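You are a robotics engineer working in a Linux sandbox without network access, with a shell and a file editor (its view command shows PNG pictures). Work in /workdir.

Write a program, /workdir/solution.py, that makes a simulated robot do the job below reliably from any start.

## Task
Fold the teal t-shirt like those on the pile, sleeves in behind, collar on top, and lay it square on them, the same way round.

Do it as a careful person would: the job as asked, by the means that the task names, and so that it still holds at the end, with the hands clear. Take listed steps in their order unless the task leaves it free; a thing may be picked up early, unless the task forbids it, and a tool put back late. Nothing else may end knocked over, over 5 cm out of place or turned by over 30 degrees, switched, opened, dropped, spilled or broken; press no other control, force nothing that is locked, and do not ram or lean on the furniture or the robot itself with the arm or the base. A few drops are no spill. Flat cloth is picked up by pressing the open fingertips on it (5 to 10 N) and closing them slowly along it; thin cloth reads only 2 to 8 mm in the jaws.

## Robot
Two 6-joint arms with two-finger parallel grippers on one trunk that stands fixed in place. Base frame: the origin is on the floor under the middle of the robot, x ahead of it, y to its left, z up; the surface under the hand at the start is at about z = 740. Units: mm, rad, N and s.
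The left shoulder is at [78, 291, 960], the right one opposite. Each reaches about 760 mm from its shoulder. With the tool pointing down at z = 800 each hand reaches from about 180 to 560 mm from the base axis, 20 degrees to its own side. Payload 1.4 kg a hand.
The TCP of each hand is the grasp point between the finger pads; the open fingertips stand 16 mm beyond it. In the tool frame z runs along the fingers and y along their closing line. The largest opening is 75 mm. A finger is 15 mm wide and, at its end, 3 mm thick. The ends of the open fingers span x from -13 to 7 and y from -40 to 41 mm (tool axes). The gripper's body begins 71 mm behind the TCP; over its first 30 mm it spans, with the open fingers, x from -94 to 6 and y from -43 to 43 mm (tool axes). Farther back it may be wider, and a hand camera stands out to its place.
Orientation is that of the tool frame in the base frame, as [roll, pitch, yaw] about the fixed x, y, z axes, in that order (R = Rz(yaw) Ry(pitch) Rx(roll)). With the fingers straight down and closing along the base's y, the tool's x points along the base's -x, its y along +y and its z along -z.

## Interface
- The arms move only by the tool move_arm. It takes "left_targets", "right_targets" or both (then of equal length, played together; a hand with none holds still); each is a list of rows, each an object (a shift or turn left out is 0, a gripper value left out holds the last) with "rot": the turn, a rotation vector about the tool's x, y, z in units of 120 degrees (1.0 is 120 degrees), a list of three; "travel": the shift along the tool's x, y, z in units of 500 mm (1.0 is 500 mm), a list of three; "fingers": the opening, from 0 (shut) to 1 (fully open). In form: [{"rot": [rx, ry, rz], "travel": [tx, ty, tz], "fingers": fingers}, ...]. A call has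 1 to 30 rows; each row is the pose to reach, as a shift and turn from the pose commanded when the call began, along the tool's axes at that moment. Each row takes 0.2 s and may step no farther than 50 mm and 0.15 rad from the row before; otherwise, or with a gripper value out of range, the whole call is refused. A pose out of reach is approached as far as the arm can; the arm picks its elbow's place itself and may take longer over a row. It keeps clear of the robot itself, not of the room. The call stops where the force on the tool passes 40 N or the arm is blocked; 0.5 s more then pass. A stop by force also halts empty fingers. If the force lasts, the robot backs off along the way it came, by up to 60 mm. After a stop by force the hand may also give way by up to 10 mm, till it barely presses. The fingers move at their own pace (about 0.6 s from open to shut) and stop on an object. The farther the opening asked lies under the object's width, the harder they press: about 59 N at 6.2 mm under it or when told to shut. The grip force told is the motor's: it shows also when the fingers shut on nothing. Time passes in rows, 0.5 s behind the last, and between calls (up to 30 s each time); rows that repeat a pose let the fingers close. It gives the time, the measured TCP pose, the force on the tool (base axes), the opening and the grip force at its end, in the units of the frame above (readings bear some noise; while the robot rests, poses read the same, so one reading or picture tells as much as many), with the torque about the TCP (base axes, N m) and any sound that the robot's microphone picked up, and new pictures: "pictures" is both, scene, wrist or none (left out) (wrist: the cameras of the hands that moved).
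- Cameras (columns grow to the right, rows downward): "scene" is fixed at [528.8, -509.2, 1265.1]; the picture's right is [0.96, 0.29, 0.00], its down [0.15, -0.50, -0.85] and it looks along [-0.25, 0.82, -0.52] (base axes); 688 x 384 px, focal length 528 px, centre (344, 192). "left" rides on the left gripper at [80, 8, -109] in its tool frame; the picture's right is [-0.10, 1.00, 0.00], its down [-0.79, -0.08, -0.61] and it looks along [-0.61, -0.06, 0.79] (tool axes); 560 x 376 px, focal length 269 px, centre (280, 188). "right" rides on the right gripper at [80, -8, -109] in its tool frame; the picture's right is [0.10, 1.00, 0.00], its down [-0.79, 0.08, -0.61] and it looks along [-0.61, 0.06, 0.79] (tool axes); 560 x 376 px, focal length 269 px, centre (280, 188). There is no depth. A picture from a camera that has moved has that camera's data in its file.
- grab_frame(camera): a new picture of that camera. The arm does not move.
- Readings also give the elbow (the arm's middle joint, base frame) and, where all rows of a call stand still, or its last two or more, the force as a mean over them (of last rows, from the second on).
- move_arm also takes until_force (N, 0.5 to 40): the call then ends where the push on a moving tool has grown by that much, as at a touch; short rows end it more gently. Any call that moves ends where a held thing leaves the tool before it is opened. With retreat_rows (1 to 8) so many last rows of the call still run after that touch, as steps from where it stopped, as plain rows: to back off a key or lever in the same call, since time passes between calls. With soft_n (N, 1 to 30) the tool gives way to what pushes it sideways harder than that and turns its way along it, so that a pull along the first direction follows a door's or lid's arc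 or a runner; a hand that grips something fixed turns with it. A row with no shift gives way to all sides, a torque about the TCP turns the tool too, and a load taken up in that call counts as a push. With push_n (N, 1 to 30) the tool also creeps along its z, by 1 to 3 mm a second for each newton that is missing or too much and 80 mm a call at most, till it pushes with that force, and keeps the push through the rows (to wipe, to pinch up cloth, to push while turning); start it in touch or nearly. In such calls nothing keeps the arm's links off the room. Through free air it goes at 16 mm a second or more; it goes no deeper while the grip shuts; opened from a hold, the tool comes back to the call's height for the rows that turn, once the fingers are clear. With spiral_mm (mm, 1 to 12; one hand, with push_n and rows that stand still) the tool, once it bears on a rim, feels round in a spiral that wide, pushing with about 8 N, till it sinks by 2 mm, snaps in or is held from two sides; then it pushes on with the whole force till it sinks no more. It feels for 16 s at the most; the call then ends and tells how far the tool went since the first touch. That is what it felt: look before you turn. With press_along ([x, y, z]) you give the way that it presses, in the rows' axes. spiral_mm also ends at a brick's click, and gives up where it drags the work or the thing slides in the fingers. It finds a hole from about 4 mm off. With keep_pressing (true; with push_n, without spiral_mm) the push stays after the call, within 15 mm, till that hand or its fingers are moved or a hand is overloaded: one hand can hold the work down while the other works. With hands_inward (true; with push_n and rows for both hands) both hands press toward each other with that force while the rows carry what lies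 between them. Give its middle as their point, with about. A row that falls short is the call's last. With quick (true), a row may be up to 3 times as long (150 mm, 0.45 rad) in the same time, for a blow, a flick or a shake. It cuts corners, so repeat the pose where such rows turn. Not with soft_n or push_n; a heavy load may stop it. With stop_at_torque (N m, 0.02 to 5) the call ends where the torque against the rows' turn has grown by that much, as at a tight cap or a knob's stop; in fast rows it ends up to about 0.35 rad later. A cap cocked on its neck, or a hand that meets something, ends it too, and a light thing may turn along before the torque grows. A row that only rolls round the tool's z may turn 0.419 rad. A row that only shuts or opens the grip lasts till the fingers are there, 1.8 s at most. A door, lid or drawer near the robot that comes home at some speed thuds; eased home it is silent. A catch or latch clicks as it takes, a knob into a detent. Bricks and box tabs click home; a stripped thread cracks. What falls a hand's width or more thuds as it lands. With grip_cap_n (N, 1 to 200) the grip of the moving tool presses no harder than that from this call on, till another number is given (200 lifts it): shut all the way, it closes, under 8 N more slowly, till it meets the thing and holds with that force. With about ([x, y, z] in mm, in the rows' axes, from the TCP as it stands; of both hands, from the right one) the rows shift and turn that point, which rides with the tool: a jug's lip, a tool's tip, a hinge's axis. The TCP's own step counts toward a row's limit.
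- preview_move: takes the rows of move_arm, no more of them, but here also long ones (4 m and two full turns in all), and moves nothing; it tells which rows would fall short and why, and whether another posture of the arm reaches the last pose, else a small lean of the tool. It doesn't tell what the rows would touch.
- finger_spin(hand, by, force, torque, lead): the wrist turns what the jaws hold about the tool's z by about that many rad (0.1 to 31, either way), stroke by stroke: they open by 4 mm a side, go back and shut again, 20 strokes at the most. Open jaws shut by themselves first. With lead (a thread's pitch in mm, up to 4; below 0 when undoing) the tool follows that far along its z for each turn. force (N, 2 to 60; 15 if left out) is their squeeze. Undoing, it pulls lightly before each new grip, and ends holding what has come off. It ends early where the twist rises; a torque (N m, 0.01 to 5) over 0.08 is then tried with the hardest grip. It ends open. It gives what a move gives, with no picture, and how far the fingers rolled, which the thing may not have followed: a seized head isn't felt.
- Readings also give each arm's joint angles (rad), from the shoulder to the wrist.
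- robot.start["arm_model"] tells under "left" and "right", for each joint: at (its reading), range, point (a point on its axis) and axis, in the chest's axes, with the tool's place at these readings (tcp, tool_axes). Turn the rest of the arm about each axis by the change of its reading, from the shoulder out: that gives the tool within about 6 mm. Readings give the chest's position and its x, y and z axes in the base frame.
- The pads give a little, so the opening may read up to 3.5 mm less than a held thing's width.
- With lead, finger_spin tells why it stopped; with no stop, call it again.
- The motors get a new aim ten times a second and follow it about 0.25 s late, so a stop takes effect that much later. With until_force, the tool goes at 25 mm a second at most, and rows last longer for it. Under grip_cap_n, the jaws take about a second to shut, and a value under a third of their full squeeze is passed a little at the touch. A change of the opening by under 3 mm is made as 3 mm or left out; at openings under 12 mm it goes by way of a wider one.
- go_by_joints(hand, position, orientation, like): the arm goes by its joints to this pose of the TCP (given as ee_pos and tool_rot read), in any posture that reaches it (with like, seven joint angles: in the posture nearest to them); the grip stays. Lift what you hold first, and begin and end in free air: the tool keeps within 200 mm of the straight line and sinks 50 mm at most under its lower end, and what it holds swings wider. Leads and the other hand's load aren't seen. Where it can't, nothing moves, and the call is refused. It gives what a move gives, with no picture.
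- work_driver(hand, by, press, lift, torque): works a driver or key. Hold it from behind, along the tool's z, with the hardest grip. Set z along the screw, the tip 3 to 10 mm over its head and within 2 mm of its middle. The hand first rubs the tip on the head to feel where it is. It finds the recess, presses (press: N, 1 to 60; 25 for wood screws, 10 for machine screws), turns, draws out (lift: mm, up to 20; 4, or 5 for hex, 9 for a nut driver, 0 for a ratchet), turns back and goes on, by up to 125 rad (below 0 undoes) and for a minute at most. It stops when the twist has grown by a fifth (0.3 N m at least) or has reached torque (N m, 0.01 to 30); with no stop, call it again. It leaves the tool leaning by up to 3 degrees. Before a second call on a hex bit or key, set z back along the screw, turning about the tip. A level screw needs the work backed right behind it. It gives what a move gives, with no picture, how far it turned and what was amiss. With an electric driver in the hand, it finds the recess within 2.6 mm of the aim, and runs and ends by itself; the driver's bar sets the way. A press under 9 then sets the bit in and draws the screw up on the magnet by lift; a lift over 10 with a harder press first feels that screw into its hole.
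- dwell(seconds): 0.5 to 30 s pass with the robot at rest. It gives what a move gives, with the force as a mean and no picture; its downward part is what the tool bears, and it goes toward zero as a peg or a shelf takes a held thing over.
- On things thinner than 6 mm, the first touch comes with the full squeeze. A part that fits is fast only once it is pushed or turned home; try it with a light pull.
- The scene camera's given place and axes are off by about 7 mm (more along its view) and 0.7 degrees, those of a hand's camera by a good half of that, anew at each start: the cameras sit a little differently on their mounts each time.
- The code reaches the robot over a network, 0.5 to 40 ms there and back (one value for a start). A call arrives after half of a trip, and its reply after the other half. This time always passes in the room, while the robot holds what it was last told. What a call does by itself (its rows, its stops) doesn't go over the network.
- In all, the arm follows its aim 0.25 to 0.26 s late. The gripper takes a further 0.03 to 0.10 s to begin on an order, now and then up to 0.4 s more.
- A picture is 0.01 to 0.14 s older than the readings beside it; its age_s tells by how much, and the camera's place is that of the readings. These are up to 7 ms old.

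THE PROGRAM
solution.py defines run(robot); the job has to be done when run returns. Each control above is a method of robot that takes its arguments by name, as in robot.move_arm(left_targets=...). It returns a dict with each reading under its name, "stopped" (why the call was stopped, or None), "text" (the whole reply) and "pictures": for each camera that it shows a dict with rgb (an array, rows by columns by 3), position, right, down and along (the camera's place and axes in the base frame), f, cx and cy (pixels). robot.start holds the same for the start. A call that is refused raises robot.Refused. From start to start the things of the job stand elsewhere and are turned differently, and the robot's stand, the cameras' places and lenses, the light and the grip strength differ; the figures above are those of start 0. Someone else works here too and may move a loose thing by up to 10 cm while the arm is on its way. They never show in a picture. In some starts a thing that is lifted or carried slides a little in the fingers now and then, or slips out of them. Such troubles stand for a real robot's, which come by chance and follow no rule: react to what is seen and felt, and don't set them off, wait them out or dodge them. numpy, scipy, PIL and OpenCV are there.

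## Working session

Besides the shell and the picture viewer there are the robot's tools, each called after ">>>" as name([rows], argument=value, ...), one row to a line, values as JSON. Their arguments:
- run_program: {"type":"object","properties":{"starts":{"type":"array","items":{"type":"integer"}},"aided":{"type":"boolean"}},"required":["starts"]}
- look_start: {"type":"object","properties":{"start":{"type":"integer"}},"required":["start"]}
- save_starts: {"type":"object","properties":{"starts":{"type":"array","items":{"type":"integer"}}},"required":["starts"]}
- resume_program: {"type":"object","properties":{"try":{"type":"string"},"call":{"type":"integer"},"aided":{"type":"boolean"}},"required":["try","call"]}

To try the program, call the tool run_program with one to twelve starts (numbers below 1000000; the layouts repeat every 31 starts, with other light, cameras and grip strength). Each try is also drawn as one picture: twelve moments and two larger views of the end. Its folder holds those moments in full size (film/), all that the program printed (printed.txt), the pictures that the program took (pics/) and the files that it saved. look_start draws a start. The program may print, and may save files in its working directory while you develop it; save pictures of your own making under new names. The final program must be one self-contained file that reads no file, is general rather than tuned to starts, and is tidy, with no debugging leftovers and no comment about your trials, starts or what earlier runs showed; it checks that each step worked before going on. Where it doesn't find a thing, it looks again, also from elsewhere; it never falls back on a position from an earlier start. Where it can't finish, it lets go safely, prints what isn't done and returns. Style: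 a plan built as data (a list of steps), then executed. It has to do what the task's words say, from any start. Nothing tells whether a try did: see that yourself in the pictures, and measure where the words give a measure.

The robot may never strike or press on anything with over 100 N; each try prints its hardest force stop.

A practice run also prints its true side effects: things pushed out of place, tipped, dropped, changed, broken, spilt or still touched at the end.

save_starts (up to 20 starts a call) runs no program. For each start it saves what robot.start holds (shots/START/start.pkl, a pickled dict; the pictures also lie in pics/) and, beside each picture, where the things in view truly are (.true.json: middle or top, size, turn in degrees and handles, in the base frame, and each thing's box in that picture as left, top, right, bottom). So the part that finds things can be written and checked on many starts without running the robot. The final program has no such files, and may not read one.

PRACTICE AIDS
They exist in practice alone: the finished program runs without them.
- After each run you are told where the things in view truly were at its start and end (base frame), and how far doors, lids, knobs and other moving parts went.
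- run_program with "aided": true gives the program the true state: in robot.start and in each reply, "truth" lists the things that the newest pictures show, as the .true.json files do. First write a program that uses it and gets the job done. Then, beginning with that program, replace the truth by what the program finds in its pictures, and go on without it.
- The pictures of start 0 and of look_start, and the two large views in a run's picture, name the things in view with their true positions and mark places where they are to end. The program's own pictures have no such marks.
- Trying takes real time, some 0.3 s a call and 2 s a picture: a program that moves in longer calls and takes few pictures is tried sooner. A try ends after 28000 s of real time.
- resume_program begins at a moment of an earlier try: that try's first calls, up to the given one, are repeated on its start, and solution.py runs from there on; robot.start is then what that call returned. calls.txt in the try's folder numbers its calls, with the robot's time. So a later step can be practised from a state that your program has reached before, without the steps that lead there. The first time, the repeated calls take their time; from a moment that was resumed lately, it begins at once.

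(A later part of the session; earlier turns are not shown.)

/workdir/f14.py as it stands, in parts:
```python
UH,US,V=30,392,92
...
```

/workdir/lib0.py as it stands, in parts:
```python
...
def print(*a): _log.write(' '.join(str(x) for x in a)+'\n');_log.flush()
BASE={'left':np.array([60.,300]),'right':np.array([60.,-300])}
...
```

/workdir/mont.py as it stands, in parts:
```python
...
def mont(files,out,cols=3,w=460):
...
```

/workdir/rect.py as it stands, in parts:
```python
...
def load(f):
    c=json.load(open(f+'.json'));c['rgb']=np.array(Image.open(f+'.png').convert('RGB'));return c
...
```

```bash
cd /workdir && cat v0.py v2.py v3.py v4.py lg.sh tp.sh m2.py crop.py rect.py dry.py
```

```text
import pickle,json,numpy as np,cv2
from scipy.spatial.transform import Rotation as Rot
from scipy.optimize import least_squares
def edges(rgb):
    im=cv2.GaussianBlur(rgb.astype('f4'),(0,0),1.);R,G,B=im.transpose(2,0,1);d=(G+B)/2-R;t=2*d/(R+G+B+15)
    teal=(t>.2)&(G>.8*B)&(B>.7*G);wood=(t<-.14)&(G>1.08*B)&(R>G)
    cs=cv2.findContours((d>0).astype('u1'),cv2.RETR_LIST,cv2.CHAIN_APPROX_NONE)[0]
    cs=[c[:,0] for c in cs if len(c)>40]
    if not cs: return np.zeros((0,2)),np.zeros((0,2))
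    p=np.vstack(cs);H,W=d.shape;p=p[(p[:,0]>4)&(p[:,0]<W-5)&(p[:,1]>4)&(p[:,1]<H-5)]
    gy,gx=np.gradient(d);g=np.c_[gx[p[:,1],p[:,0]],gy[p[:,1],p[:,0]]];m=np.linalg.norm(g,axis=1)+1e-6;n=g/m[:,None]
    at=lambda M,q:M[np.rint(q[:,1]).astype(int),np.rint(q[:,0]).astype(int)]
    ok=at(teal,p+4*n)&at(wood,p-4*n)&(m>2)
    q=p-n*np.clip(at(d,p)/m,0,1.5)[:,None]
    return q[ok]+.5,n[ok]
def camT(c): return np.array(c['position'],float),Rot.from_matrix(np.array([c['right'],c['down'],c['along']]).T).as_matrix()
def rays(c,q): return np.c_[(q-[c['cx'],c['cy']])/c['f'],np.ones(len(q))]
def ground(p,R,r,z=743):
    d=r@R.T;s=(z-p[2])/np.minimum(d[:,2],-1e-3);return p[:2]+s[:,None]*d[:,:2],s
def tframe(t):
    c=np.array(t['own_corners'])[:,:2];m=np.array([[0,166.4],[0,-166.4],[347.5,-252.4],[347.5,252.4]])
    a=c-c.mean(0);b=m-m.mean(0);th=np.arctan2((b[:,0]*a[:,1]-b[:,1]*a[:,0]).sum(),(a*b).sum())
    return c.mean(0)-r2(th)@m.mean(0),th
def r2(a): return np.array([[np.cos(a),-np.sin(a)],[np.sin(a),np.cos(a)]])
HALF=np.array([(0,0),(0,166.5),(130,166.5),(262,166.5),(246,208),(335,256),(375,195),(405,135),(430,75),(447,55),(438,35),(434,0)],float)
def full(H): return np.vstack([H,H[-2:0:-1]*[1,-1]])
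def sdist(U,poly):
    A=poly;E=np.roll(poly,-1,0)-A;L=(E*E).sum(1);D=U[:,None]-A;t=np.clip((D*E).sum(2)/L,0,1);V=D-t[...,None]*E
    k=(V*V).sum(2).argmin(1);i=np.arange(len(U));N=np.c_[-E[:,1],E[:,0]]/np.sqrt(L)[:,None]
    v=V[i,k];return np.linalg.norm(v,axis=1)*np.sign((v*N[k]).sum(1)),N[k],k,t[i,k]
def fitcam(c,o,a,poly,r=None,sp=12,x0=None):
    p,R=camT(c)
    if r is None: r=rays(c,edges(c['rgb'])[0])[::2]
    def U(x): 
        P,s=ground(p+x[:3],Rot.from_rotvec(np.radians(x[3:])).as_matrix()@R,r);return (P-o)@r2(a),s
    x=np.zeros(6) if x0 is None else x0
    for sc in (40,15,5,2) if x0 is None else (2,):
        u,s=U(x);d=sdist(u,poly)[0];ok=(abs(d)<max(3*sc,8))&(s<900)
        if ok.sum()<30: return None
        w=(300/s[ok])**1.5
        def f(x):
            d=sdist(U(x)[0][ok],poly)[0]*w;return np.r_[d/np.sqrt(1+(d/sc)**2)*(1/sc*2)*.25,x[:3]/sp,x[3:]/5]
        res=least_squares(f,x,max_nfev=25);x=res.x
    u,s=U(x);d=sdist(u,poly)[0];ok=(abs(d)<8)&(s<900)
    return x,u[ok],s[ok],np.sqrt(np.diag(np.linalg.inv(res.jac.T@res.jac))),r
from v0 import *
H=np.array([(0,0),(0,166.2),(260.5,165.8),(245.3,203),(333,259.3),(343,250),(398.5,152),(433,66),(446,53),(437.5,41),(432,20),(430.5,0)],float)
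S={s:pickle.load(open(f'runs/034_start{s}/data.pkl','rb')) for s in (0,8,10,11,15,20)}
_,F,OA=pickle.load(open('fit1.pkl','rb'));H[:,0]*=1.008;poly=full(H);I={}
for (s,i,h),f in F.items():
    c=S[s]['D'][i]['pictures'][h];o,a=OA[s];p,R=camT(c);x=f[0].copy();r=f[4]
    for it in range(4):
        R1=Rot.from_rotvec(np.radians(x[3:])).as_matrix()@R;P,sc=ground(p+x[:3],R1,r);U=(P-o)@r2(a);d,N,_,_=sdist(U,poly);n=N@r2(a).T;D=r@R1.T
        m=np.c_[n,-(n*D[:,:2]).sum(1)/D[:,2]];J=np.c_[m,np.radians(np.cross(sc[:,None]*D,m)),-N*U/100,-n,np.radians(N[:,0]*U[:,1]-N[:,1]*U[:,0])]
        sg=np.hypot(.5*np.linalg.norm(m,axis=1)*sc/269,.6)*3;w=1/(sg**2*(1+(3*d/sg)**2/4))*(abs(d)<10)
        A=J.T@(J*w[:,None]);g=J.T@(w*d);x0=np.r_[x,np.zeros(5)];bvec=A@x0-g
        x=np.linalg.solve(A[:6,:6]+np.diag([1/144]*3+[1/25]*3),bvec[:6])
    I[s,i,h]=(A,bvec,x)
pickle.dump(I,open('fit2.pkl','wb'))
from v0 import *
S={s:pickle.load(open(f'runs/034_start{s}/data.pkl','rb')) for s in (0,8,10,11,15,20)}
I=pickle.load(open('fit2.pkl','rb'))
def chain(m,q):
    R=np.eye(3);t=np.zeros(3);out=[]
    for i in (0,1,3,4,5,6):
        a=np.array(m['axis'][i]);a=a/np.linalg.norm(a);p=np.array(m['point'][i]);out.append((R@a,R@p+t+[0,0,960]))
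        Ri=Rot.from_rotvec(a*(q[i]-m['at'][i])).as_matrix();t=t+R@(p-Ri@p);R=R@Ri
    return out
def basis(s,i,h):
    x=S[s]['D'][i];p=np.array(x['pictures'][h]['position']);tcp=np.array(x[h+'_ee_pos']);R=Rot.from_euler('xyz',x[h+'_tool_rot']).as_matrix();ch=chain(S[s]['model'][h],x[h+'_joint angles'])
    rot=lambda w,c:np.r_[np.radians(np.cross(w,p-c)),w];tr=lambda v:np.r_[v,0,0,0];E=np.eye(3)
    B={'joint':([rot(*c) for c in ch],2),'mt':([tr(v) for v in R.T],4),'mr':([rot(v,p) for v in R.T],.5),'toolrot':([rot(v,tcp) for v in R.T],3),'worldrot':([rot(v,tcp) for v in E],3),
       'baserot':([rot(v,ch[0][1]) for v in E],2),'shift':([tr(v) for v in E],6),'jrot':([rot(c[0],tcp) for c in ch],2)}
    g=lambda c,pts:sum(np.cross(P-c[1],[0,0,-1.])@c[0] for P in pts)/300
    B['grav']=([rot(*ch[k])*g(ch[k],[tcp-100*R[:,2]]) for k in range(1,5)]+[rot(*ch[1])*g(ch[1],[ch[2][1]])],2)
    B['lin']=([rot(v,tcp)*(tcp[k]-[420,0,950][k])/200 for v in E for k in range(3)],1)
    B['lint']=([tr(v)*(tcp[k]-[420,0,950][k])/200 for v in E for k in range(3)],4)
    return B
BS={k:basis(*k) for k in I}
def run(names,show=False):
    tot=0;n=0
    for s in S:
      for h in('left','right'):
        ks=[k for k in I if k[0]==s and k[2]==h];sg=np.concatenate([[BS[ks[0]][m][1]]*len(BS[ks[0]][m][0]) for m in names]+[[.5,.5,.7,.7,.1]]);A=np.diag(1/sg**2);b=np.zeros(len(sg));Ms=[]
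        for k in ks:
            Bm=np.array([v for m in names for v in BS[k][m][0]]).T;M=np.zeros((11,len(sg)));M[:6,:-5]=Bm;M[6:,-5:]=np.eye(5);Ms.append(M);A+=M.T@I[k][0]@M;b+=M.T@I[k][1]
        z=np.linalg.solve(A,b);e=0
        for k,M in zip(ks,Ms):
            y=M@z;Ak,bk,x=I[k];g=(Ak@y-bk)[:6];e+=g@np.linalg.solve(Ak[:6,:6]+np.diag([.01]*3+[.04]*3),g)
        tot+=e;n+=len(ks)
        if show: print(s,h,'%.1f'%(e/len(ks)),z.round(1).tolist())
    print(names,'chi2/pic %.1f'%(tot/n))
if __name__=='__main__':
    for nm in (['joint'],['worldrot','shift'],['toolrot'],['baserot','shift'],['jrot','shift'],['joint','grav'],['joint','worldrot'],['joint','toolrot'],['joint','baserot','shift'],['joint','grav','baserot','shift'],['joint','grav','worldrot','shift'],['worldrot','shift','lin','lint'],['joint','grav','baserot','shift','worldrot','toolrot','lin','lint']):
        run(nm+['mt','mr'])
from v3 import *
def run(names,show=False):
    E=[]
    for s in S:
      for h in('left','right'):
        ks=[k for k in I if k[0]==s and k[2]==h];sg=np.concatenate([[BS[ks[0]][m][1]]*len(BS[ks[0]][m][0]) for m in names]+[[.5,.5,.7,.7,.1]]);Ms=[]
        for k in ks:
            Bm=np.array([v for m in names for v in BS[k][m][0]]).T;M=np.zeros((11,len(sg)));M[:6,:-5]=Bm;M[6:,-5:]=np.eye(5);Ms.append(M)
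        w=np.ones(len(ks))
        for it in range(12):
            A=np.diag(1/sg**2)+sum(x*M.T@I[k][0]@M for k,M,x in zip(ks,Ms,w));b=sum(x*M.T@I[k][1] for k,M,x in zip(ks,Ms,w));z=np.linalg.solve(A,b);e=[]
            for k,M in zip(ks,Ms):
                y=M@z;Ak,bk,x=I[k];g=(Ak@y-bk)[:6];e.append(g@np.linalg.solve(Ak[:6,:6]+np.diag([.01]*3+[.04]*3),g))
            e=np.array(e);w=1/(1+e/15)
        E+=e.tolist()
        if show: print(s,h,'%.1f'%np.median(e),z.round(1).tolist(),*([e.round().astype(int).tolist()] if show>1 else []))
    print(names,'chi2 pct',np.percentile(E,[25,50,75,90]).round(1))
for nm in (['joint'],['worldrot','shift'],['jrot','shift'],['joint','grav'],['joint','worldrot'],['joint','toolrot'],['joint','baserot','shift'],['joint','grav','baserot','shift'],['joint','grav','worldrot','shift'],['worldrot','shift','lin','lint'],['joint','grav','baserot','shift','worldrot','toolrot','lin','lint']):
    run(nm+['mt','mr'])
run(['joint','grav','mt','mr'],2)
#!/bin/bash
# compact log: lg.sh RUNDIR
python3 - "$@" <<'P'
import sys,re,glob
for a in sys.argv[1:]:
  for d in sorted(glob.glob('/workdir/runs/'+a)):
    print('==',d.split('/')[-1]);o=''
    for l in open(d+'/log.txt'):
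        l=l.rstrip()
        if l.lstrip().startswith("{'"): continue
        m=re.match(r'\s+([lr]) tip \[(.*?)\].*F \[(.*?)\] gap (\S+)',l)
        if m: o+=' | %s %s F%s g%s'%(m[1],','.join(m[2].replace('.','').split()),m[3].split()[-1].strip('.'),m[4]);continue
        m=re.match(r'\s+own (.*) neck (.*) top (\S+)',l)
        if m: o+=' | '+re.sub(r'\.0| ','',m[1]+'n'+m[2]+'t'+m[3]);continue
        o+='\n'+re.sub(r' t=.*?real \d+','',l)[:110]
    print(o)
P
#!/bin/bash
# tp.sh cx cy z RUNDIR... : stacked top views
cd /workdir; python3 - "$@" <<'P'
import sys,glob,numpy as np
from top import *
cx,cy,z=map(float,sys.argv[1:4]);rows=[]
for a in sys.argv[4:]:
  for d in sorted(glob.glob('runs/'+a)):
    rows.append(np.hstack([top(sorted(glob.glob(f'{d}/pics/*_{c}.png'))[-1][:-4],cx,cy,z,190,1.0) for c in('scene','left','right')]))
if len(rows)>3:
    if len(rows)%2: rows.append(rows[0]*0)
    rows=[np.hstack(rows[i:i+2]) for i in range(0,len(rows),2)]
Image.fromarray(np.vstack(rows)).save('pics/m.png')
P
import sys,glob,os
from mont import mont
run,starts,cols,w=sys.argv[1],sys.argv[2].split(','),int(sys.argv[3]),int(sys.argv[4]);f=[]
for r in run.split(','):
  for s in starts:
    for d in glob.glob(f'/workdir/runs/{r}_*start{s}'):
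      f+=[p for p in (d+'/'+x.replace(':','_')+'.jpg' for x in sys.argv[5:]) if os.path.exists(p)]
mont(f,'/workdir/pics/m.png',cols,w)
import sys
from PIL import Image,ImageDraw
def crop(items,cols,W=620):
    ims=[]
    for f,box in items:
        i=Image.open(f).convert('RGB').crop(box);i=i.resize((W,int(W*i.height/i.width)),Image.BICUBIC);ImageDraw.Draw(i).text((3,3),f[5:],fill=(255,255,0));ims.append(i)
    h=max(i.height for i in ims);o=Image.new('RGB',(W*cols,h*((len(ims)+cols-1)//cols)))
    for k,i in enumerate(ims): o.paste(i,(k%cols*W,k//cols*h))
    o.save('/workdir/pics/m.png')
import json,pickle,numpy as np,cv2,sys
from PIL import Image
def proj(c,P):
    d=np.asarray(P,float)-np.array(c['position']);z=d@np.array(c['along'])
    return np.stack([c['cx']+c['f']*(d@np.array(c['right']))/z,c['cy']+c['f']*(d@np.array(c['down']))/z],-1),z
def ortho(c,z=742,x=(50,950),y=(-800,600),s=2):
    X,Y=np.meshgrid(np.arange(x[1],x[0],-s),np.arange(y[1],y[0],-s),indexing='ij')
    uv,d=proj(c,np.stack([X,Y,0*X+z],-1));uv[d<0]=-1
    return cv2.remap(c['rgb'],uv[...,0].astype('f4')-.5,uv[...,1].astype('f4')-.5,cv2.INTER_LINEAR)
def load(f):
    c=json.load(open(f+'.json'));c['rgb']=np.array(Image.open(f+'.png').convert('RGB'));return c
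if __name__=='__main__':
    rows=[]
    for s in (4,16,17,27):
        d=pickle.load(open(f'shots/{s}/start.pkl','rb'))['pictures']
        t=json.load(open(f'shots/{s}/pics/000_scene.true.json'))['things']
        r=[]
        for c in ('scene','left','right'):
            o=ortho(d[c],s=2.8)
            for p in t[0]['own_corners']+[t[0]['neck']]: cv2.circle(o,(int((600-p[1])/2.8),int((950-p[0])/2.8)),2,(255,0,0),-1)
            for p in ((60,300),(60,-300)): cv2.circle(o,(int((600-p[1])/2.8),int((950-p[0])/2.8)),int(530/2.8),(255,255,0),1)
            r.append(o)
        rows.append(np.hstack(r))
    Image.fromarray(np.vstack(rows)).save('pics/m.png')
import sys,pickle,json,numpy as np
exec(open('/workdir/solution.py').read())
class Fake:
    def __init__(s,n):
        s.start=pickle.load(open(f'/workdir/shots/{n}/start.pkl','rb'));s.start['truth']=json.load(open(f'/workdir/shots/{n}/pics/000_scene.true.json'))['things'];s.c=dict(s.start)
    def move_arm(s,**k):
        s.c=dict(s.c);s.c['pictures']={}
        for h in HANDS:
            if h+'_targets' in k:
                r=k[h+'_targets'][-1];R=Rot.from_euler('xyz',s.c[h+'_tool_rot'])
                s.c[h+'_ee_pos']=s.c[h+'_ee_pos']+R.apply(np.array(r['travel'])*500);s.c[h+'_tool_rot']=(R*Rot.from_rotvec(np.array(r['rot'])*np.radians(120))).as_euler('xyz');n=len(k[h+'_targets'])
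        s.c['clock']+=.2*n+.5
        return s.c
snap=lambda *a,**k:None
Bot.show=lambda s,t:print(t,round(s.last['clock'],1))
f=Fake(int(sys.argv[1]))
if len(sys.argv)>2:
    t=f.start['truth'][0];t['own_corners']=[[330,-150,742]]*4;t['neck']=[506,246,742.]
run(f)
```

```bash
cd /workdir && python3 -c "
import pickle,json,numpy as np
d=pickle.load(open('shots/0/start.pkl','rb'))
for k,v in d.items():
    if k=='pictures':
        for c,p in v.items(): print(c,{a:(b if a!='rgb' else b.shape) for a,b in p.items()})
    else: print(k,v)
print(json.dumps(json.load(open('shots/0/pics/000_scene.true.json')))[:2500])
"; ls runs | tail -30; ls runs/034_start0 runs/034_start0/pics; cat e24.py top.py mont.py
```

```text
stopped None
text clock: 0.0
left_ee_pos: [289.1, 166.8, 988.7]
left_tool_rot: [-3.135, -0.002, -3.142]
left_wrist_force: [0.7, 0.2, -0.1]
left_moment: [0.0, 0.0, -0.02]
left_finger_gap: 75.0
left_grip_force: 0.1
left_joint angles: [0.45, 0.119, 0.0, 1.665, 1.356, 1.564, 0.45]
left_elbow: [105.8, 277.8, 1221.9]
right_ee_pos: [310.9, -118.8, 983.6]
right_tool_rot: [3.133, 0.0, -3.14]
right_wrist_force: [-0.7, -0.1, 0.1]
right_moment: [0.0, 0.04, 0.01]
right_finger_gap: 75.0
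right_grip_force: 0.0
right_joint angles: [0.548, 0.281, 0.0, 1.489, 1.367, 1.564, 0.546]
right_elbow: [140.2, -251.1, 1213.9]
chest position: [-0.1, 0.0, 960.0]
chest axes: [[1.0, 0.0, 0.0], [0.0, 1.0, 0.0], [0.0, 0.0, 1.0]]
clock 0.0
left_ee_pos [289.1, 166.8, 988.7]
left_tool_rot [-3.135, -0.002, -3.142]
left_wrist_force [0.7, 0.2, -0.1]
left_moment [0.0, 0.0, -0.02]
left_finger_gap 75.0
left_grip_force 0.1
left_joint angles [0.45, 0.119, 0.0, 1.665, 1.356, 1.564, 0.45]
left_elbow [105.8, 277.8, 1221.9]
right_ee_pos [310.9, -118.8, 983.6]
right_tool_rot [3.133, 0.0, -3.14]
right_wrist_force [-0.7, -0.1, 0.1]
right_moment [0.0, 0.04, 0.01]
right_finger_gap 75.0
right_grip_force 0.0
right_joint angles [0.548, 0.281, 0.0, 1.489, 1.367, 1.564, 0.546]
right_elbow [140.2, -251.1, 1213.9]
chest position [-0.1, 0.0, 960.0]
chest axes [[1.0, 0.0, 0.0], [0.0, 1.0, 0.0], [0.0, 0.0, 1.0]]
scene {'position': array([ 528.8, -509.2, 1265.1]), 'right': array([0.9566, 0.2916, 0.    ]), 'down': array([ 0.152 , -0.4988, -0.8533]), 'along': array([-0.2488,  0.8162, -0.5214]), 'f': 527.5, 'cx': 344.0, 'cy': 192.0, 'age_s': 0.117, 'rgb': (384, 688, 3)}
right {'position': array([ 230.5, -128.1, 1092.5]), 'right': array([-0.1003,  0.995 ,  0.0087]), 'down': array([0.7863, 0.0739, 0.6134]), 'along': array([ 0.6096,  0.0685, -0.7898]), 'f': 268.7, 'cx': 280.0, 'cy': 188.0, 'age_s': 0.117, 'rgb': (376, 560, 3)}
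left {'position': array([ 208.3,  175.5, 1098.6]), 'right': array([ 0.0963,  0.9953, -0.006 ]), 'down': array([ 0.7876, -0.0724,  0.6119]), 'along': array([ 0.6086, -0.0636, -0.7908]), 'f': 268.7, 'cx': 280.0, 'cy': 188.0, 'age_s': 0.129, 'rgb': (376, 560, 3)}
arm_model {'left': {'at': [0.45012, 0.11816, 0.0, 1.66592, 1.35577, 1.56399, 0.45099], 'range': [[-2.58309, 3.01942], [-1.53589, 2.05949], [0.0, 0.0], [0.03491, 3.05433], [-1.53589, 1.53589], [0.03491, 3.10669], [-2.05949, 2.05949]], 'point': [[60.0, 300.0, -40.9], [78.0, 291.3, 0.0], [78.0, 291.3, 0.0], [106.0, 277.7, 262.2], [333.0, 168.0, 269.0], [368.7, 150.8, 195.1], [333.1, 167.8, 159.7]], 'axis': [[0.0, 0.0, -1.0], [0.4351, 0.9004, 0.0], [0.0, 0.0, 0.0], [0.4351, 0.9004, 0.0], [0.4351, 0.9004, 0.0], [0.9004, -0.4351, 0.0019], [0.0013, 0.0069, 1.0]], 'slides': [False, False, False, False, False, False, False], 'tcp': [289.0, 166.8, 28.7], 'tool_axes': [[-1.0, -0.0008, 0.0013], [-0.0008, 1.0, -0.0069], [-0.0013, -0.0069, -1.0]]}, 'right': {'at': [0.54803, 0.28117, 0.0, 1.48894, 1.36694, 1.56399, 0.54542], 'range': [[-2.58309, 3.01942], [-1.53589, 2.05949], [0.0, 0.0], [0.03491, 3.05433], [-1.53589, 1.53589], [0.03491, 3.10669], [-2.05949, 2.05949]], 'point': [[60.0, -300.0, -40.9], [77.1, -289.6, 0.0], [77.1, -289.6, 0.0], [139.6, -251.4, 253.6], [354.7, -120.1, 263.9], [388.7, -99.4, 190.1], [355.0, -119.6, 154.6]], 'axis': [[0.0, 0.0, 1.0], [-0.521, 0.8536, 0.0], [0.0, 0.0, 0.0], [-0.521, 0.8536, 0.0], [-0.521, 0.8536, 0.0], [-0.8535, -0.521, -0.0045], [0.0003, 0.0081, -1.0]], 'slides': [False, False, False, False, False, False, False], 'tcp': [311.1, -118.7, 23.6], 'tool_axes': [[-1.0, -0.0026, -0.0003], [-0.0026, 1.0, 0.0081], [0.0003, 0.0081, -1.0]]}}
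{"time_s": 0.0, "things": [{"name": "teal t-shirt", "centre": [488.0, 23.0, 742.0], "corners": [[236.0, 156.0, 742.0], [282.0, -174.0, 742.0], [637.0, -211.0, 743.0], [567.0, 289.0, 743.0]], "top_z": 749.0, "own_corners": [[236.0, 156.0, 742.0], [282.0, -174.0, 742.0], [637.0, -211.0, 743.0], [567.0, 289.0, 743.0]], "lies_open": 1.0, "neck": [689.0, 51.0, 742.0], "box": [236, 221, 619, 384]}, {"name": "folded teal t-shirt", "centre": [380.0, -452.0, 771.0], "size": [189.0, 229.0, 21.0], "yaw": -90.0, "tilt": 0, "foot_top_z": [761.0, 782.0]}, {"name": "folded teal t-shirt", "centre": [390.0, -449.0, 750.0], "size": [189.0, 229.0, 21.0], "yaw": -92.0, "tilt": 0, "foot_top_z": [738.0, 762.0]}]}
021_start8
022_start16
023_start16
024_start16
025_start16
026_start16
027_start16
028_start16
029_start16
030_start8
031_start16
032_start11
033_start12
034_start0
034_start10
034_start11
034_start15
034_start20
034_start8
035_start16
036_start16
037_start12
038_start16
039_start16
040_start16
041_start12
042_start16
043_start12
044_start16
045_start16
runs/034_start0:
calls.txt
data.pkl
film
film.png
log.txt
pics
printed.txt
solution.py

runs/034_start0/pics:
000_left.json
000_left.png
000_right.json
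000_right.png
000_scene.json
000_scene.png
001_left.json
001_left.png
001_right.json
001_right.png
001_scene.json
001_scene.png
002_left.json
002_left.png
002_right.json
002_right.png
003_left.json
003_left.png
003_right.json
003_right.png
004_left.json
004_left.png
004_right.json
004_right.png
005_left.json
005_left.png
005_right.json
005_right.png
007_left.json
007_left.png
007_right.json
007_right.png
008_left.json
008_left.png
008_right.json
008_right.png
009_left.json
009_left.png
009_right.json
009_right.png
011_left.json
011_left.png
011_right.json
011_right.png
012_left.json
012_left.png
012_right.json
012_right.png
013_left.json
013_left.png
013_right.json
013_right.png
015_left.json
015_left.png
015_right.json
015_right.png
016_left.json
016_left.png
016_right.json
016_right.png
017_left.json
017_left.png
017_right.json
017_right.png
019_left.json
019_left.png
019_right.json
019_right.png
020_left.json
020_left.png
020_right.json
020_right.png
021_left.json
021_left.png
021_right.json
021_right.png
023_left.json
023_left.png
023_right.json
023_right.png
024_left.json
024_left.png
024_right.json
024_right.png
025_left.json
025_left.png
025_right.json
025_right.png
027_left.json
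027_left.png
027_right.json
027_right.png
028_left.json
028_left.png
028_right.json
028_right.png
029_left.json
029_left.png
029_right.json
029_right.png
031_left.json
031_left.png
031_right.json
031_right.png
032_left.json
032_left.png
032_right.json
032_right.png
def run(robot):
    b=Bot(robot);o,a=frame(b.shirt());rg=np.random.default_rng(1);D=[];t=b.shirt()
    def rec(tag):
        D.append({'tag':tag,**{k:v for k,v in b.last.items() if k not in('text','truth')}})
    rec('start')
    def shot(k,tag):
        mv(b,k,48,free=True,fing=1,hold=1,pictures='both' if tag=='v0' else 'wrist');rec(tag)
    for i in range(14):
        k={}
        for h,s in (('left',1),('right',-1)):
            at=loc(o,a,rg.uniform(170,300),s*rg.uniform(-20,60));p=aimed(at,-s*rg.uniform(15,85),rg.uniform(150,300),rg.uniform(280,420))
            k[h]=(np.array([max(p[0][0],270),s*max(s*p[0][1],110),p[0][2]]),p[1],p[2],rg.uniform(-15,15))
        shot(k,'v%d'%i)
        if i==0: k0=k
        if i in(4,9): shot(k0,'rep')
    for z in (170,70):
        shot({'left':([620,92,740+z],0,22,0),'right':([270,60,740+z],0,-8,0)},'A%d'%z)
    shot({'left':([500,200,960],0,10,0),'right':([400,-150,960],0,0,0)},'mid')
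    for z in (170,70):
        shot({'right':([620,-92,740+z],0,22,0),'left':([270,-60,740+z],0,-8,0)},'B%d'%z)
    shot({'right':([500,-200,960],0,10,0),'left':([400,150,960],0,0,0)},'mid')
    for z in (170,70): shot(mir(np.array([220,0,740]),0,208,68,z),'M%d'%z)
    shot(k0,'rep')
    pickle.dump({'D':D,'shirt':t,'model':robot.start['arm_model']},open('data.pkl','wb'))
import sys,glob,numpy as np,cv2
from rect import *
def top(f,cx,cy,z=752,half=230,s=.85):
    c=load(f);o=ortho(c,z,(cx-half,cx+half),(cy-half,cy+half),s)
    for g in range(-1000,1000,50):
        r=int((cx+half-g)/s);k=int((cy+half-g)/s)
        for q in range(-1000,1000,50):
            cv2.circle(o,(int((cy+half-q)/s),r),1,(255,255,0),-1)
    cv2.putText(o,f.split('/')[-3]+' '+f.split('/')[-1],(4,14),0,.45,(255,255,255),1);return o
if __name__=='__main__':
    d=sys.argv[1];cx,cy=float(sys.argv[2]),float(sys.argv[3]);z=float(sys.argv[4]) if len(sys.argv)>4 else 752
    r=[top(sorted(glob.glob(f'runs/{d}/pics/*_{c}.png'))[-1][:-4],cx,cy,z) for c in('scene','left','right')]
    Image.fromarray(np.hstack(r)).save('pics/m.png')
import sys
from PIL import Image,ImageDraw
def mont(files,out,cols=3,w=460):
    ims=[]
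    for f in files:
        i=Image.open(f).convert('RGB');h=int(w*376/560);i=i.resize((w,int(w*i.height/i.width)),Image.LANCZOS)
        c=Image.new('RGB',(w,max(h,i.height)));c.paste(i,(0,0));ImageDraw.Draw(c).text((3,3),f.split('/')[-1],fill=(255,255,0));ims.append(c)
    h=max(i.height for i in ims)
    o=Image.new('RGB',(w*cols,h*((len(ims)+cols-1)//cols)))
    for k,i in enumerate(ims): o.paste(i,(k%cols*w,k//cols*h))
    o.save(out)
if __name__=='__main__':
    mont(sys.argv[3:],'/workdir/pics/m.png',int(sys.argv[1]),int(sys.argv[2]))
```

```bash
cd /workdir && python3 -c "
from mont import mont
import glob
f=[]
for s in (0,9,16,22):
    f+=[f'shots/{s}/pics/000_{c}.png' for c in ('scene','left','right')]
mont(f,'/workdir/pics/m.png',3,560)
"
```

```text
(no output)
```

View /workdir/pics/m.png

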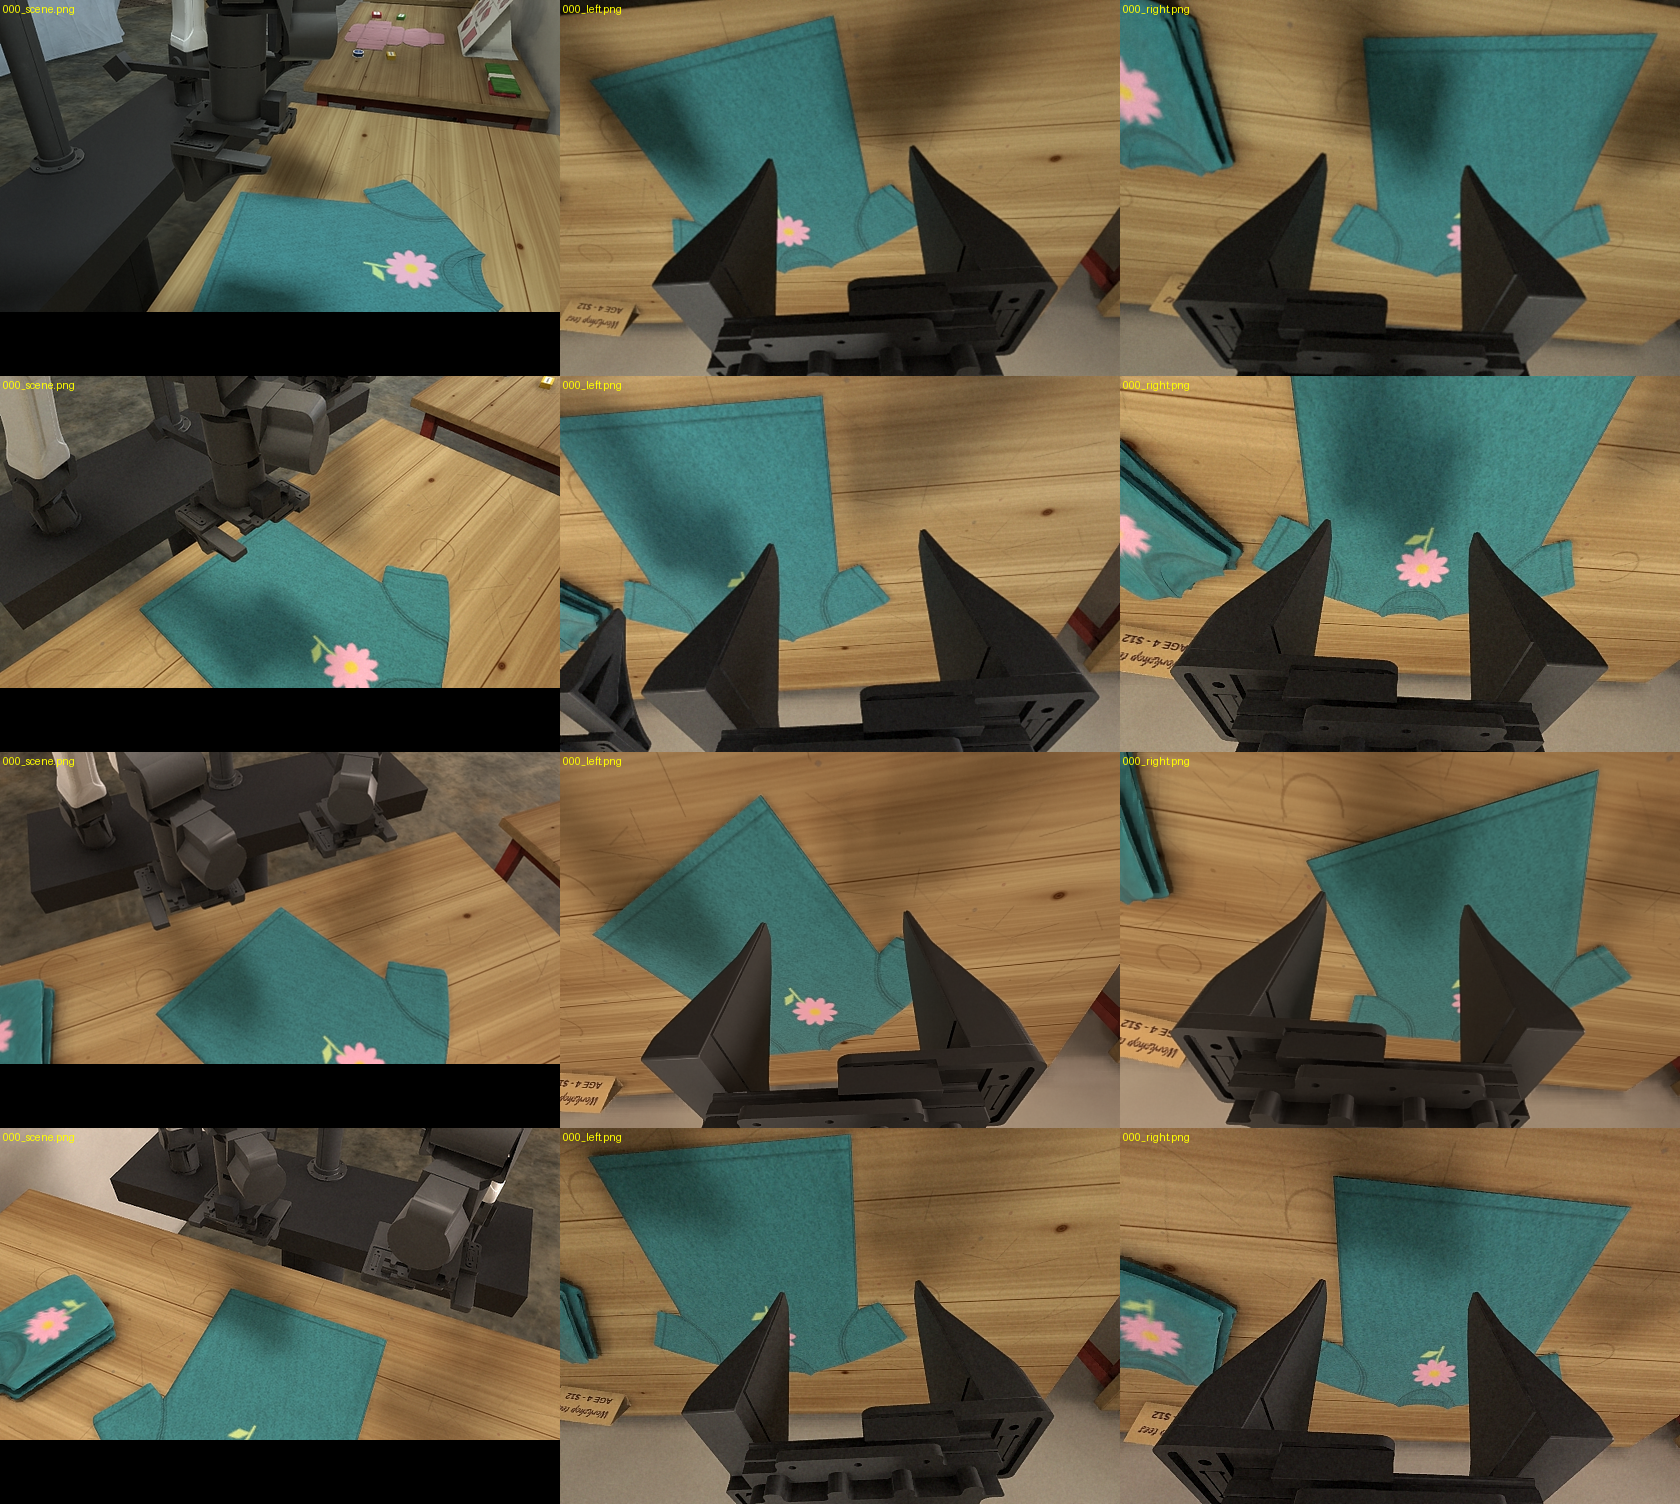

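```bash
cd /workdir && grep -h NOTE runs/*/log.txt | sed 's/[-0-9.]\+/N/g' | sort | uniq -c | sort -rn | cut -c1-420 | head -20; grep -h "commanded pose" runs/*/log.txt | head -3 | cut -c1-600; cat runs/034_start0/calls.txt | head -5 | cut -c1-300; cat runs/045_start16/printed.txt | head; ls runs/045_start16 runs/044_start16
```

```text
     20 NOTE ["right hand out of reach, approached as far as the arm can: row N (row N: the arm would meet the robot's body; short by N mm and N rad)"]
     12 NOTE ['stopped in row N (right hand): the force on the tool passed its limit at N N (the readings are from after the stop); the commanded pose is now the measured one']
      4 NOTE ['stopped in row N (left hand): the force on the tool passed its limit at N N (the readings are from after the stop); the commanded pose is now the measured one']
      4 NOTE ['right hand out of reach, approached as far as the arm can: row N (row N: the arm would meet the other arm; short by N mm and N rad)']
      4 NOTE ["left hand out of reach, approached as far as the arm can: row N (row N: the arm would meet the robot's body; short by N mm and N rad)"]
      3 NOTE ['the right forearm leant on something, up to N N']
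      3 NOTE ['stopped in row N (right hand): the force on the tool passed its limit at N N (the readings are from after the stop) (hand on the other arm); the commanded pose is now the measured one']
      3 NOTE ['left hand out of reach, approached as far as the arm can: row N (row N: joint N at its end (N is at the shoulder); short by N mm and N rad)']
      2 NOTE ['right hand out of reach, approached as far as the arm can: row N (row N: the arm would meet the other arm; short by N mm and N rad)', 'the left forearm leant on something, up to N N']
      2 NOTE ['right hand out of reach, approached as far as the arm can: row N (row N: joint N at its end (N is at the shoulder); short by N mm and N rad)']
      2 NOTE ['left hand out of reach, approached as far as the arm can: row N (row N: the arm would meet the other arm; short by N mm and N rad)']
      2 NOTE ['left hand out of reach, approached as far as the arm can: row N (row N: the arm would meet the other arm; short by N mm and N rad)', 'right hand out of reach, approached as far as the arm can: row N (row N: the arm would meet the other arm; short by N mm and N rad)']
      1 NOTE ['the right forearm leant on something, up to N N', 'stopped in row N (left hand): the arm was blocked; the commanded pose is now the measured one']
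      1 NOTE ['the left forearm leant on something, up to N N']
      1 NOTE ['the left forearm leant on something, up to N N', 'stopped in row N (left hand): the arm was blocked; the commanded pose is now the measured one']
      1 NOTE ['stopped in row N (left hand): the held thing left the tool; the commanded pose is now the measured one']
      1 NOTE ['right hand out of reach, approached as far as the arm can: row N (row N: the arm would meet the other arm; short by N mm and N rad)', 'the right forearm leant on something, up to N N']
      1 NOTE ['left hand out of reach, approached as far as the arm can: row N (row N: the arm would meet the other arm; short by N mm and N rad)', 'the left forearm leant on something, up to N N']
      1 NOTE ['left hand out of reach, approached as far as the arm can: row N (row N: joint N at its end (N is at the shoulder); short by N mm and N rad)', 'right hand out of reach, approached as far as the arm can: row N (row N: joint N at its end (N is at the shoulder); short by N mm and N rad)']
      1 NOTE ['left hand out of reach, approached as far as the arm can: row N (row N: joint N at its end (N is at the shoulder); short by N mm and N rad)', "right hand out of reach, approached as far as the arm can: row N (row N: the arm can't take that pose from this posture; short by N mm and N rad)"]
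NOTE ['stopped in row 6 (left hand): the force on the tool passed its limit at 40 N (the readings are from after the stop); the commanded pose is now the measured one']
H1 call 32 t=67.4 real 214 stopped in row 6 (left hand): the force on the tool passed its limit at 40 N (the readings are from after the stop); the commanded pose is now the measured one
NOTE ['stopped in row 5 (right hand): the force on the tool passed its limit at 40 N (the readings are from after the stop); the commanded pose is now the measured one']
1 2.5 s move_arm
2 4.0 s move_arm
3 5.8 s move_arm
4 7.3 s move_arm
5 8.9 s move_arm
runs/044_start16:
c2_right.jpg
c2_scene.jpg
calls.txt
end0_right.jpg
end1_right.jpg
end2_right.jpg
film
film.png
l0_left.jpg
l0_right.jpg
l0_scene.jpg
l1_left.jpg
l1_right.jpg
l1_scene.jpg
log.txt
m0_left.jpg
m0_right.jpg
m0_scene.jpg
m1_left.jpg
m1_right.jpg
m1_scene.jpg
m2_left.jpg
m2_right.jpg
m2_scene.jpg
m3_left.jpg
m3_right.jpg
m3_scene.jpg
pics
printed.txt
solution.py

runs/045_start16:
c2_right.jpg
c2_scene.jpg
calls.txt
end0_right.jpg
end1_right.jpg
end2_right.jpg
film
film.png
l0_left.jpg
l0_right.jpg
l0_scene.jpg
l1_left.jpg
l1_right.jpg
l1_scene.jpg
log.txt
m0_left.jpg
m0_right.jpg
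m0_scene.jpg
m1_left.jpg
m1_right.jpg
m1_scene.jpg
m2_left.jpg
m2_right.jpg
m2_scene.jpg
m3_left.jpg
m3_right.jpg
m3_scene.jpg
pics
printed.txt
solution.py
```

```bash
cd /workdir && python3 - <<'P'
from rect import *
import glob
from crop import crop
# pile close ups from scene shots, ortho in the pile's frame at top height
rows=[]
for s in (0,1,3,6,10,13,14,22,23,26,29,30):
    t=json.load(open(f'shots/{s}/pics/000_scene.true.json'))['things']
    for c in('scene','right'):
        t+=json.load(open(f'shots/{s}/pics/000_{c}.true.json'))['things']
    p=[x for x in t if x['name'].startswith('folded') and x['centre'][2]>765]
    l=[x for x in t if x['name'].startswith('folded') and x['centre'][2]<765]
    if not p or not l: continue
    p=p[0];l=l[0];a=np.radians(p['yaw']+90);d=np.array(l['centre'][:2])-p['centre'][:2]
    print(s,p['centre'],p['yaw']+90,'lower du,dv',(d@[np.cos(a),np.sin(a)]).round(),(d@[-np.sin(a),np.cos(a)]).round(),l['yaw']-p['yaw'])
P
python3 m2.py 044,045 16 3 560 end0:right end1:right end2:right
```

```text
0 [380.0, -452.0, 771.0] 0.0 lower du,dv 10.0 3.0 -2.0
1 [409.0, -442.0, 771.0] -11.0 lower du,dv 9.0 -0.0 -3.0
3 [461.0, -310.0, 771.0] 21.0 lower du,dv 11.0 6.0 -3.0
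6 [420.0, -410.0, 771.0] 0.0 lower du,dv 10.0 3.0 -2.0
10 [394.0, -312.0, 771.0] -10.0 lower du,dv 10.0 -1.0 -3.0
13 [325.0, -325.0, 771.0] 10.0 lower du,dv 13.0 10.0 -3.0
14 [373.0, -301.0, 771.0] 7.0 lower du,dv 13.0 7.0 -3.0
23 [379.0, -361.0, 771.0] -23.0 lower du,dv 6.0 8.0 -3.0
26 [497.0, -367.0, 771.0] -19.0 lower du,dv 8.0 5.0 -2.0
29 [482.0, -442.0, 771.0] -10.0 lower du,dv 9.0 -0.0 -3.0
30 [379.0, -407.0, 771.0] -12.0 lower du,dv 10.0 0.0 -3.0
```

View /workdir/pics/m.png

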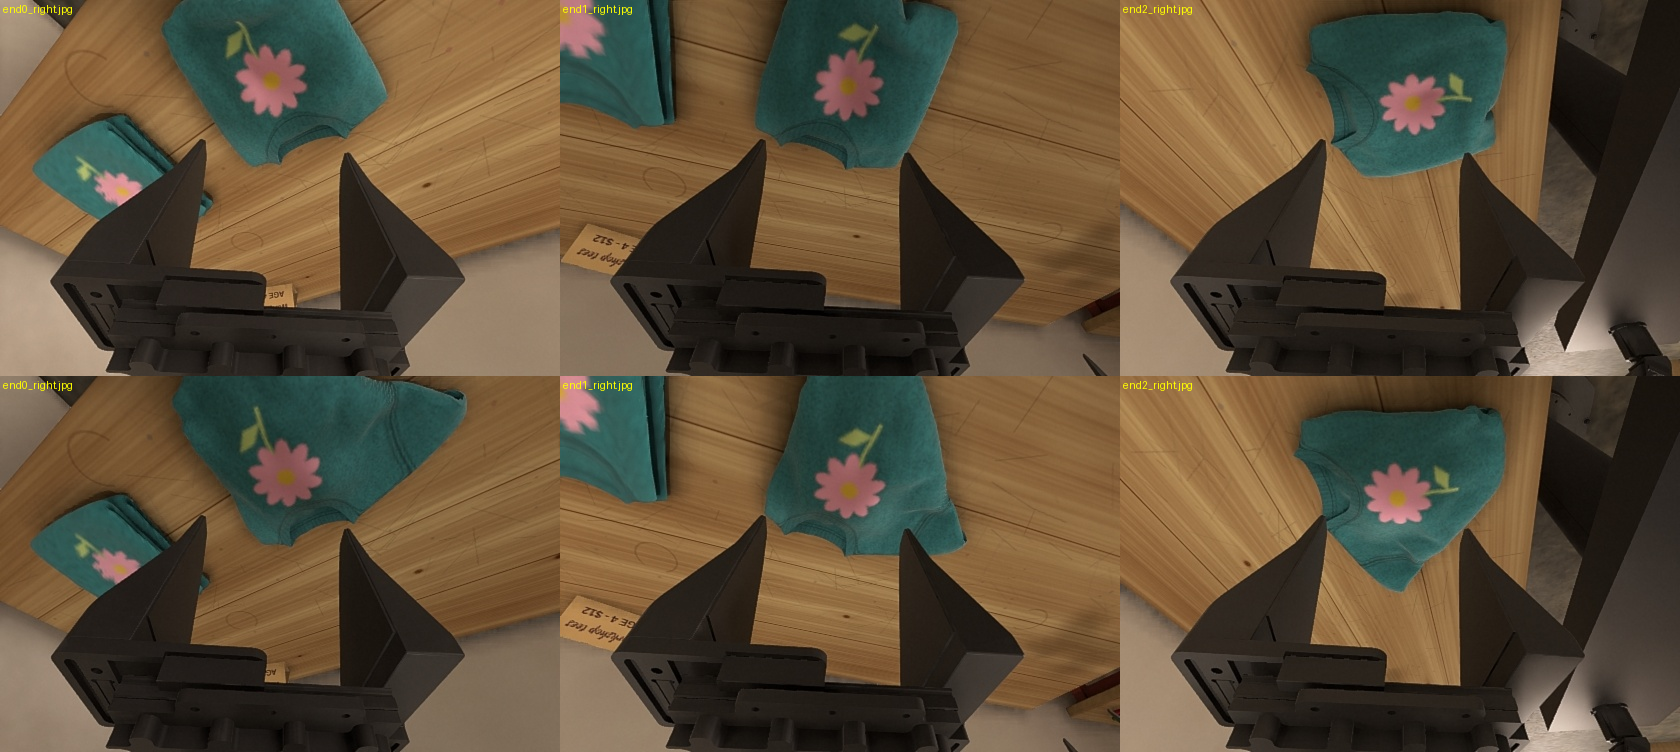

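```bash
cd /workdir && cat > v5.py <<'P'
from v0 import *
from scipy.optimize import minimize
S={s:pickle.load(open(f'runs/034_start{s}/data.pkl','rb')) for s in (0,8,10,11,15,20)}
I=pickle.load(open('fit2.pkl','rb'))
Z=np.array([0,0,1.]);BASE={'left':np.array([60.,300,960]),'right':np.array([60.,-300,960])}
def axes(h,p,R):
    W=p-44*R[:,0]-166.4*R[:,2];d=(W-BASE[h])*[1,1,0];e=d/np.linalg.norm(d);n=np.cross(Z,e);z=R[:,2];pitch=np.arctan2(z@e,z[2])%(2*np.pi)
    dr=lambda a:e*np.sin(a)+Z*np.cos(a);Sh=BASE[h]+20*e;K=W-74*dr(pitch);L=np.linalg.norm(K-Sh)
    el=np.arccos(np.clip((L*L-264**2-252.2**2)/(2*264*252.2),-1,1));q2=np.arctan2((K-Sh)@e,(K-Sh)[2])-np.arctan2(252.2*np.sin(el),264+252.2*np.cos(el))
    return [(Z,BASE[h]),(n,Sh),(n,Sh+264*dr(q2)),(n,K),(dr(pitch+np.pi/2),W),(z,W)]
def basis(s,i,h):
    x=S[s]['D'][i];p=np.array(x['pictures'][h]['position']);tcp=np.array(x[h+'_ee_pos']);R=Rot.from_euler('xyz',x[h+'_tool_rot']).as_matrix();ch=axes(h,tcp,R)
    rot=lambda w,c:np.r_[np.radians(np.cross(w,p-c)),w];tr=lambda v:np.r_[v,0,0,0];E=np.eye(3)
    g=lambda c,P:np.cross(P-c[1],-Z)@c[0]/300
    B={'j12':[rot(*c) for c in ch[:2]],'j3':[rot(*ch[2])],'j456':[rot(*c) for c in ch[3:]],'mt':[tr(v) for v in R.T],'mr':[rot(v,p) for v in R.T],'worldrot':[rot(v,tcp) for v in E],
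       'baserot':[rot(v,ch[0][1]) for v in E[:2]],'shift':[tr(v) for v in E],'toolrot':[rot(v,tcp) for v in R.T]}
    for k in range(1,5): B['g%d'%k]=[rot(*ch[k])*g(ch[k],tcp-100*R[:,2])]
    B['g0']=[rot(*ch[1])*g(ch[1],ch[2][1])]
    B['lin']=[rot(v,tcp)*(tcp[k]-[420,0,950][k])/200 for v in E for k in range(3)]
    B['lint']=[tr(v)*(tcp[k]-[420,0,950][k])/200 for v in E for k in range(3)]
    N={'n%d'%k:[rot(*c)] for k,c in enumerate(ch)};N['nt']=[tr(v) for v in E];N['nr']=[rot(v,p) for v in E]
    return B,N
BS={k:basis(*k) for k in I};k0=next(iter(I));names=list(BS[k0][0]);nn=list(BS[k0][1])
G=[]
for s in S:
  for h in('left','right'):
    ks=[k for k in I if k[0]==s and k[2]==h];g=[]
    for k in ks:
        A,b,x=I[k];A6=A[:6,:6]+np.diag([1e-4]*3+[1e-3]*3);C=np.linalg.inv(A6)
        g.append((C@b[:6],C,-C@A[:6,6:],np.array([v for m in names for v in BS[k][0][m]]).T,np.array([v for m in nn for v in BS[k][1][m]]).T))
    G.append(g)
ix=np.concatenate([[i]*len(BS[k0][0][m]) for i,m in enumerate(names)]);jx=np.concatenate([[i]*len(BS[k0][1][m]) for i,m in enumerate(nn)])
sg=np.ones(len(ix));mu=np.zeros(len(ix));sn=np.ones(len(jx))*.3;isg=np.array([names[i] in('g0','g1','g2','g3','g4') for i in ix]);Wt=[np.ones(len(g)) for g in G]
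for it in range(150):
    M=[];V=[];NN=[];chi=[]
    for g,w in zip(G,Wt):
        A=np.diag(1/np.r_[sg,.5,.5,.7,.7,.1]**2);b=np.r_[mu/sg**2,np.zeros(5)];Hs=[]
        for (y,C,T,B,N),wi in zip(g,w):
            H=np.c_[B,T];Pi=np.linalg.inv(C*.3+N*sn**2@N.T)*wi;A+=H.T@Pi@H;b+=H.T@Pi@y;Hs.append((H,Pi))
        P=np.linalg.inv(A);z=P@b;M.append(z[:-5]);V.append(np.diag(P)[:-5])
        for j,((y,C,T,B,N),(H,Pi)) in enumerate(zip(g,Hs)):
            e=y-H@z;K=(N*sn**2).T@Pi/w[j];c=(e@Pi@e+np.trace(Pi@H@P@H.T))/w[j];w[j]=(4+6)/(4+c);chi.append(c)
            NN.append(w[j]*((K@e)**2+np.diag(K@H@P@H.T@K.T))+sn**2-np.diag(K@(N*sn**2)))
    M=np.array(M);V=np.array(V);mu=np.where(isg,M.mean(0),0);v=((M-mu)**2+V).mean(0);sg=np.sqrt([v[ix==i].mean() for i in ix]);v=np.mean(NN,0);sn=np.sqrt([v[jx==i].mean() for i in jx])
print({m:(round(mu[ix==i][0],2),round(sg[ix==i][0],2)) for i,m in enumerate(names)});print({m:round(sn[jx==i][0],2) for i,m in enumerate(nn)});print(np.percentile(chi,[25,50,75,90]))
print(M.mean(0).round(1))
P
python3 v5.py
```

```text
{'j12': (np.float64(0.0), np.float64(0.3)), 'j3': (np.float64(0.0), np.float64(0.06)), 'j456': (np.float64(0.0), np.float64(1.77)), 'mt': (np.float64(0.0), np.float64(2.88)), 'mr': (np.float64(0.0), np.float64(0.12)), 'worldrot': (np.float64(0.0), np.float64(0.28)), 'baserot': (np.float64(0.0), np.float64(0.47)), 'shift': (np.float64(0.0), np.float64(6.75)), 'toolrot': (np.float64(0.0), np.float64(0.24)), 'g1': (np.float64(-0.03), np.float64(0.04)), 'g2': (np.float64(0.33), np.float64(0.03)), 'g3': (np.float64(1.08), np.float64(0.32)), 'g4': (np.float64(2.34), np.float64(0.07)), 'g0': (np.float64(0.56), np.float64(0.02)), 'lin': (np.float64(0.0), np.float64(0.11)), 'lint': (np.float64(0.0), np.float64(1.16))}
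{'n0': np.float64(0.07), 'n1': np.float64(0.01), 'n2': np.float64(0.03), 'n3': np.float64(0.02), 'n4': np.float64(0.02), 'n5': np.float64(0.02), 'nt': np.float64(0.23), 'nr': np.float64(0.02)}
[ 5.82434949 10.1200966  20.11400506 38.23967339]
[ 0.1  0.  -0.   0.8  0.5  0.4  1.2 -0.6 -0.6 -0.   0.   0.   0.1 -0.3
  0.1  0.1 -0.6  5.1  0.6 -2.6 -0.   0.1  0.  -0.   0.3  1.1  2.3  0.6
  0.1 -0.   0.  -0.   0.   0.  -0.   0.   0.   0.2 -0.1 -0.6 -0.2 -0.1
  0.1 -0.7 -0.3 -0.8]
```

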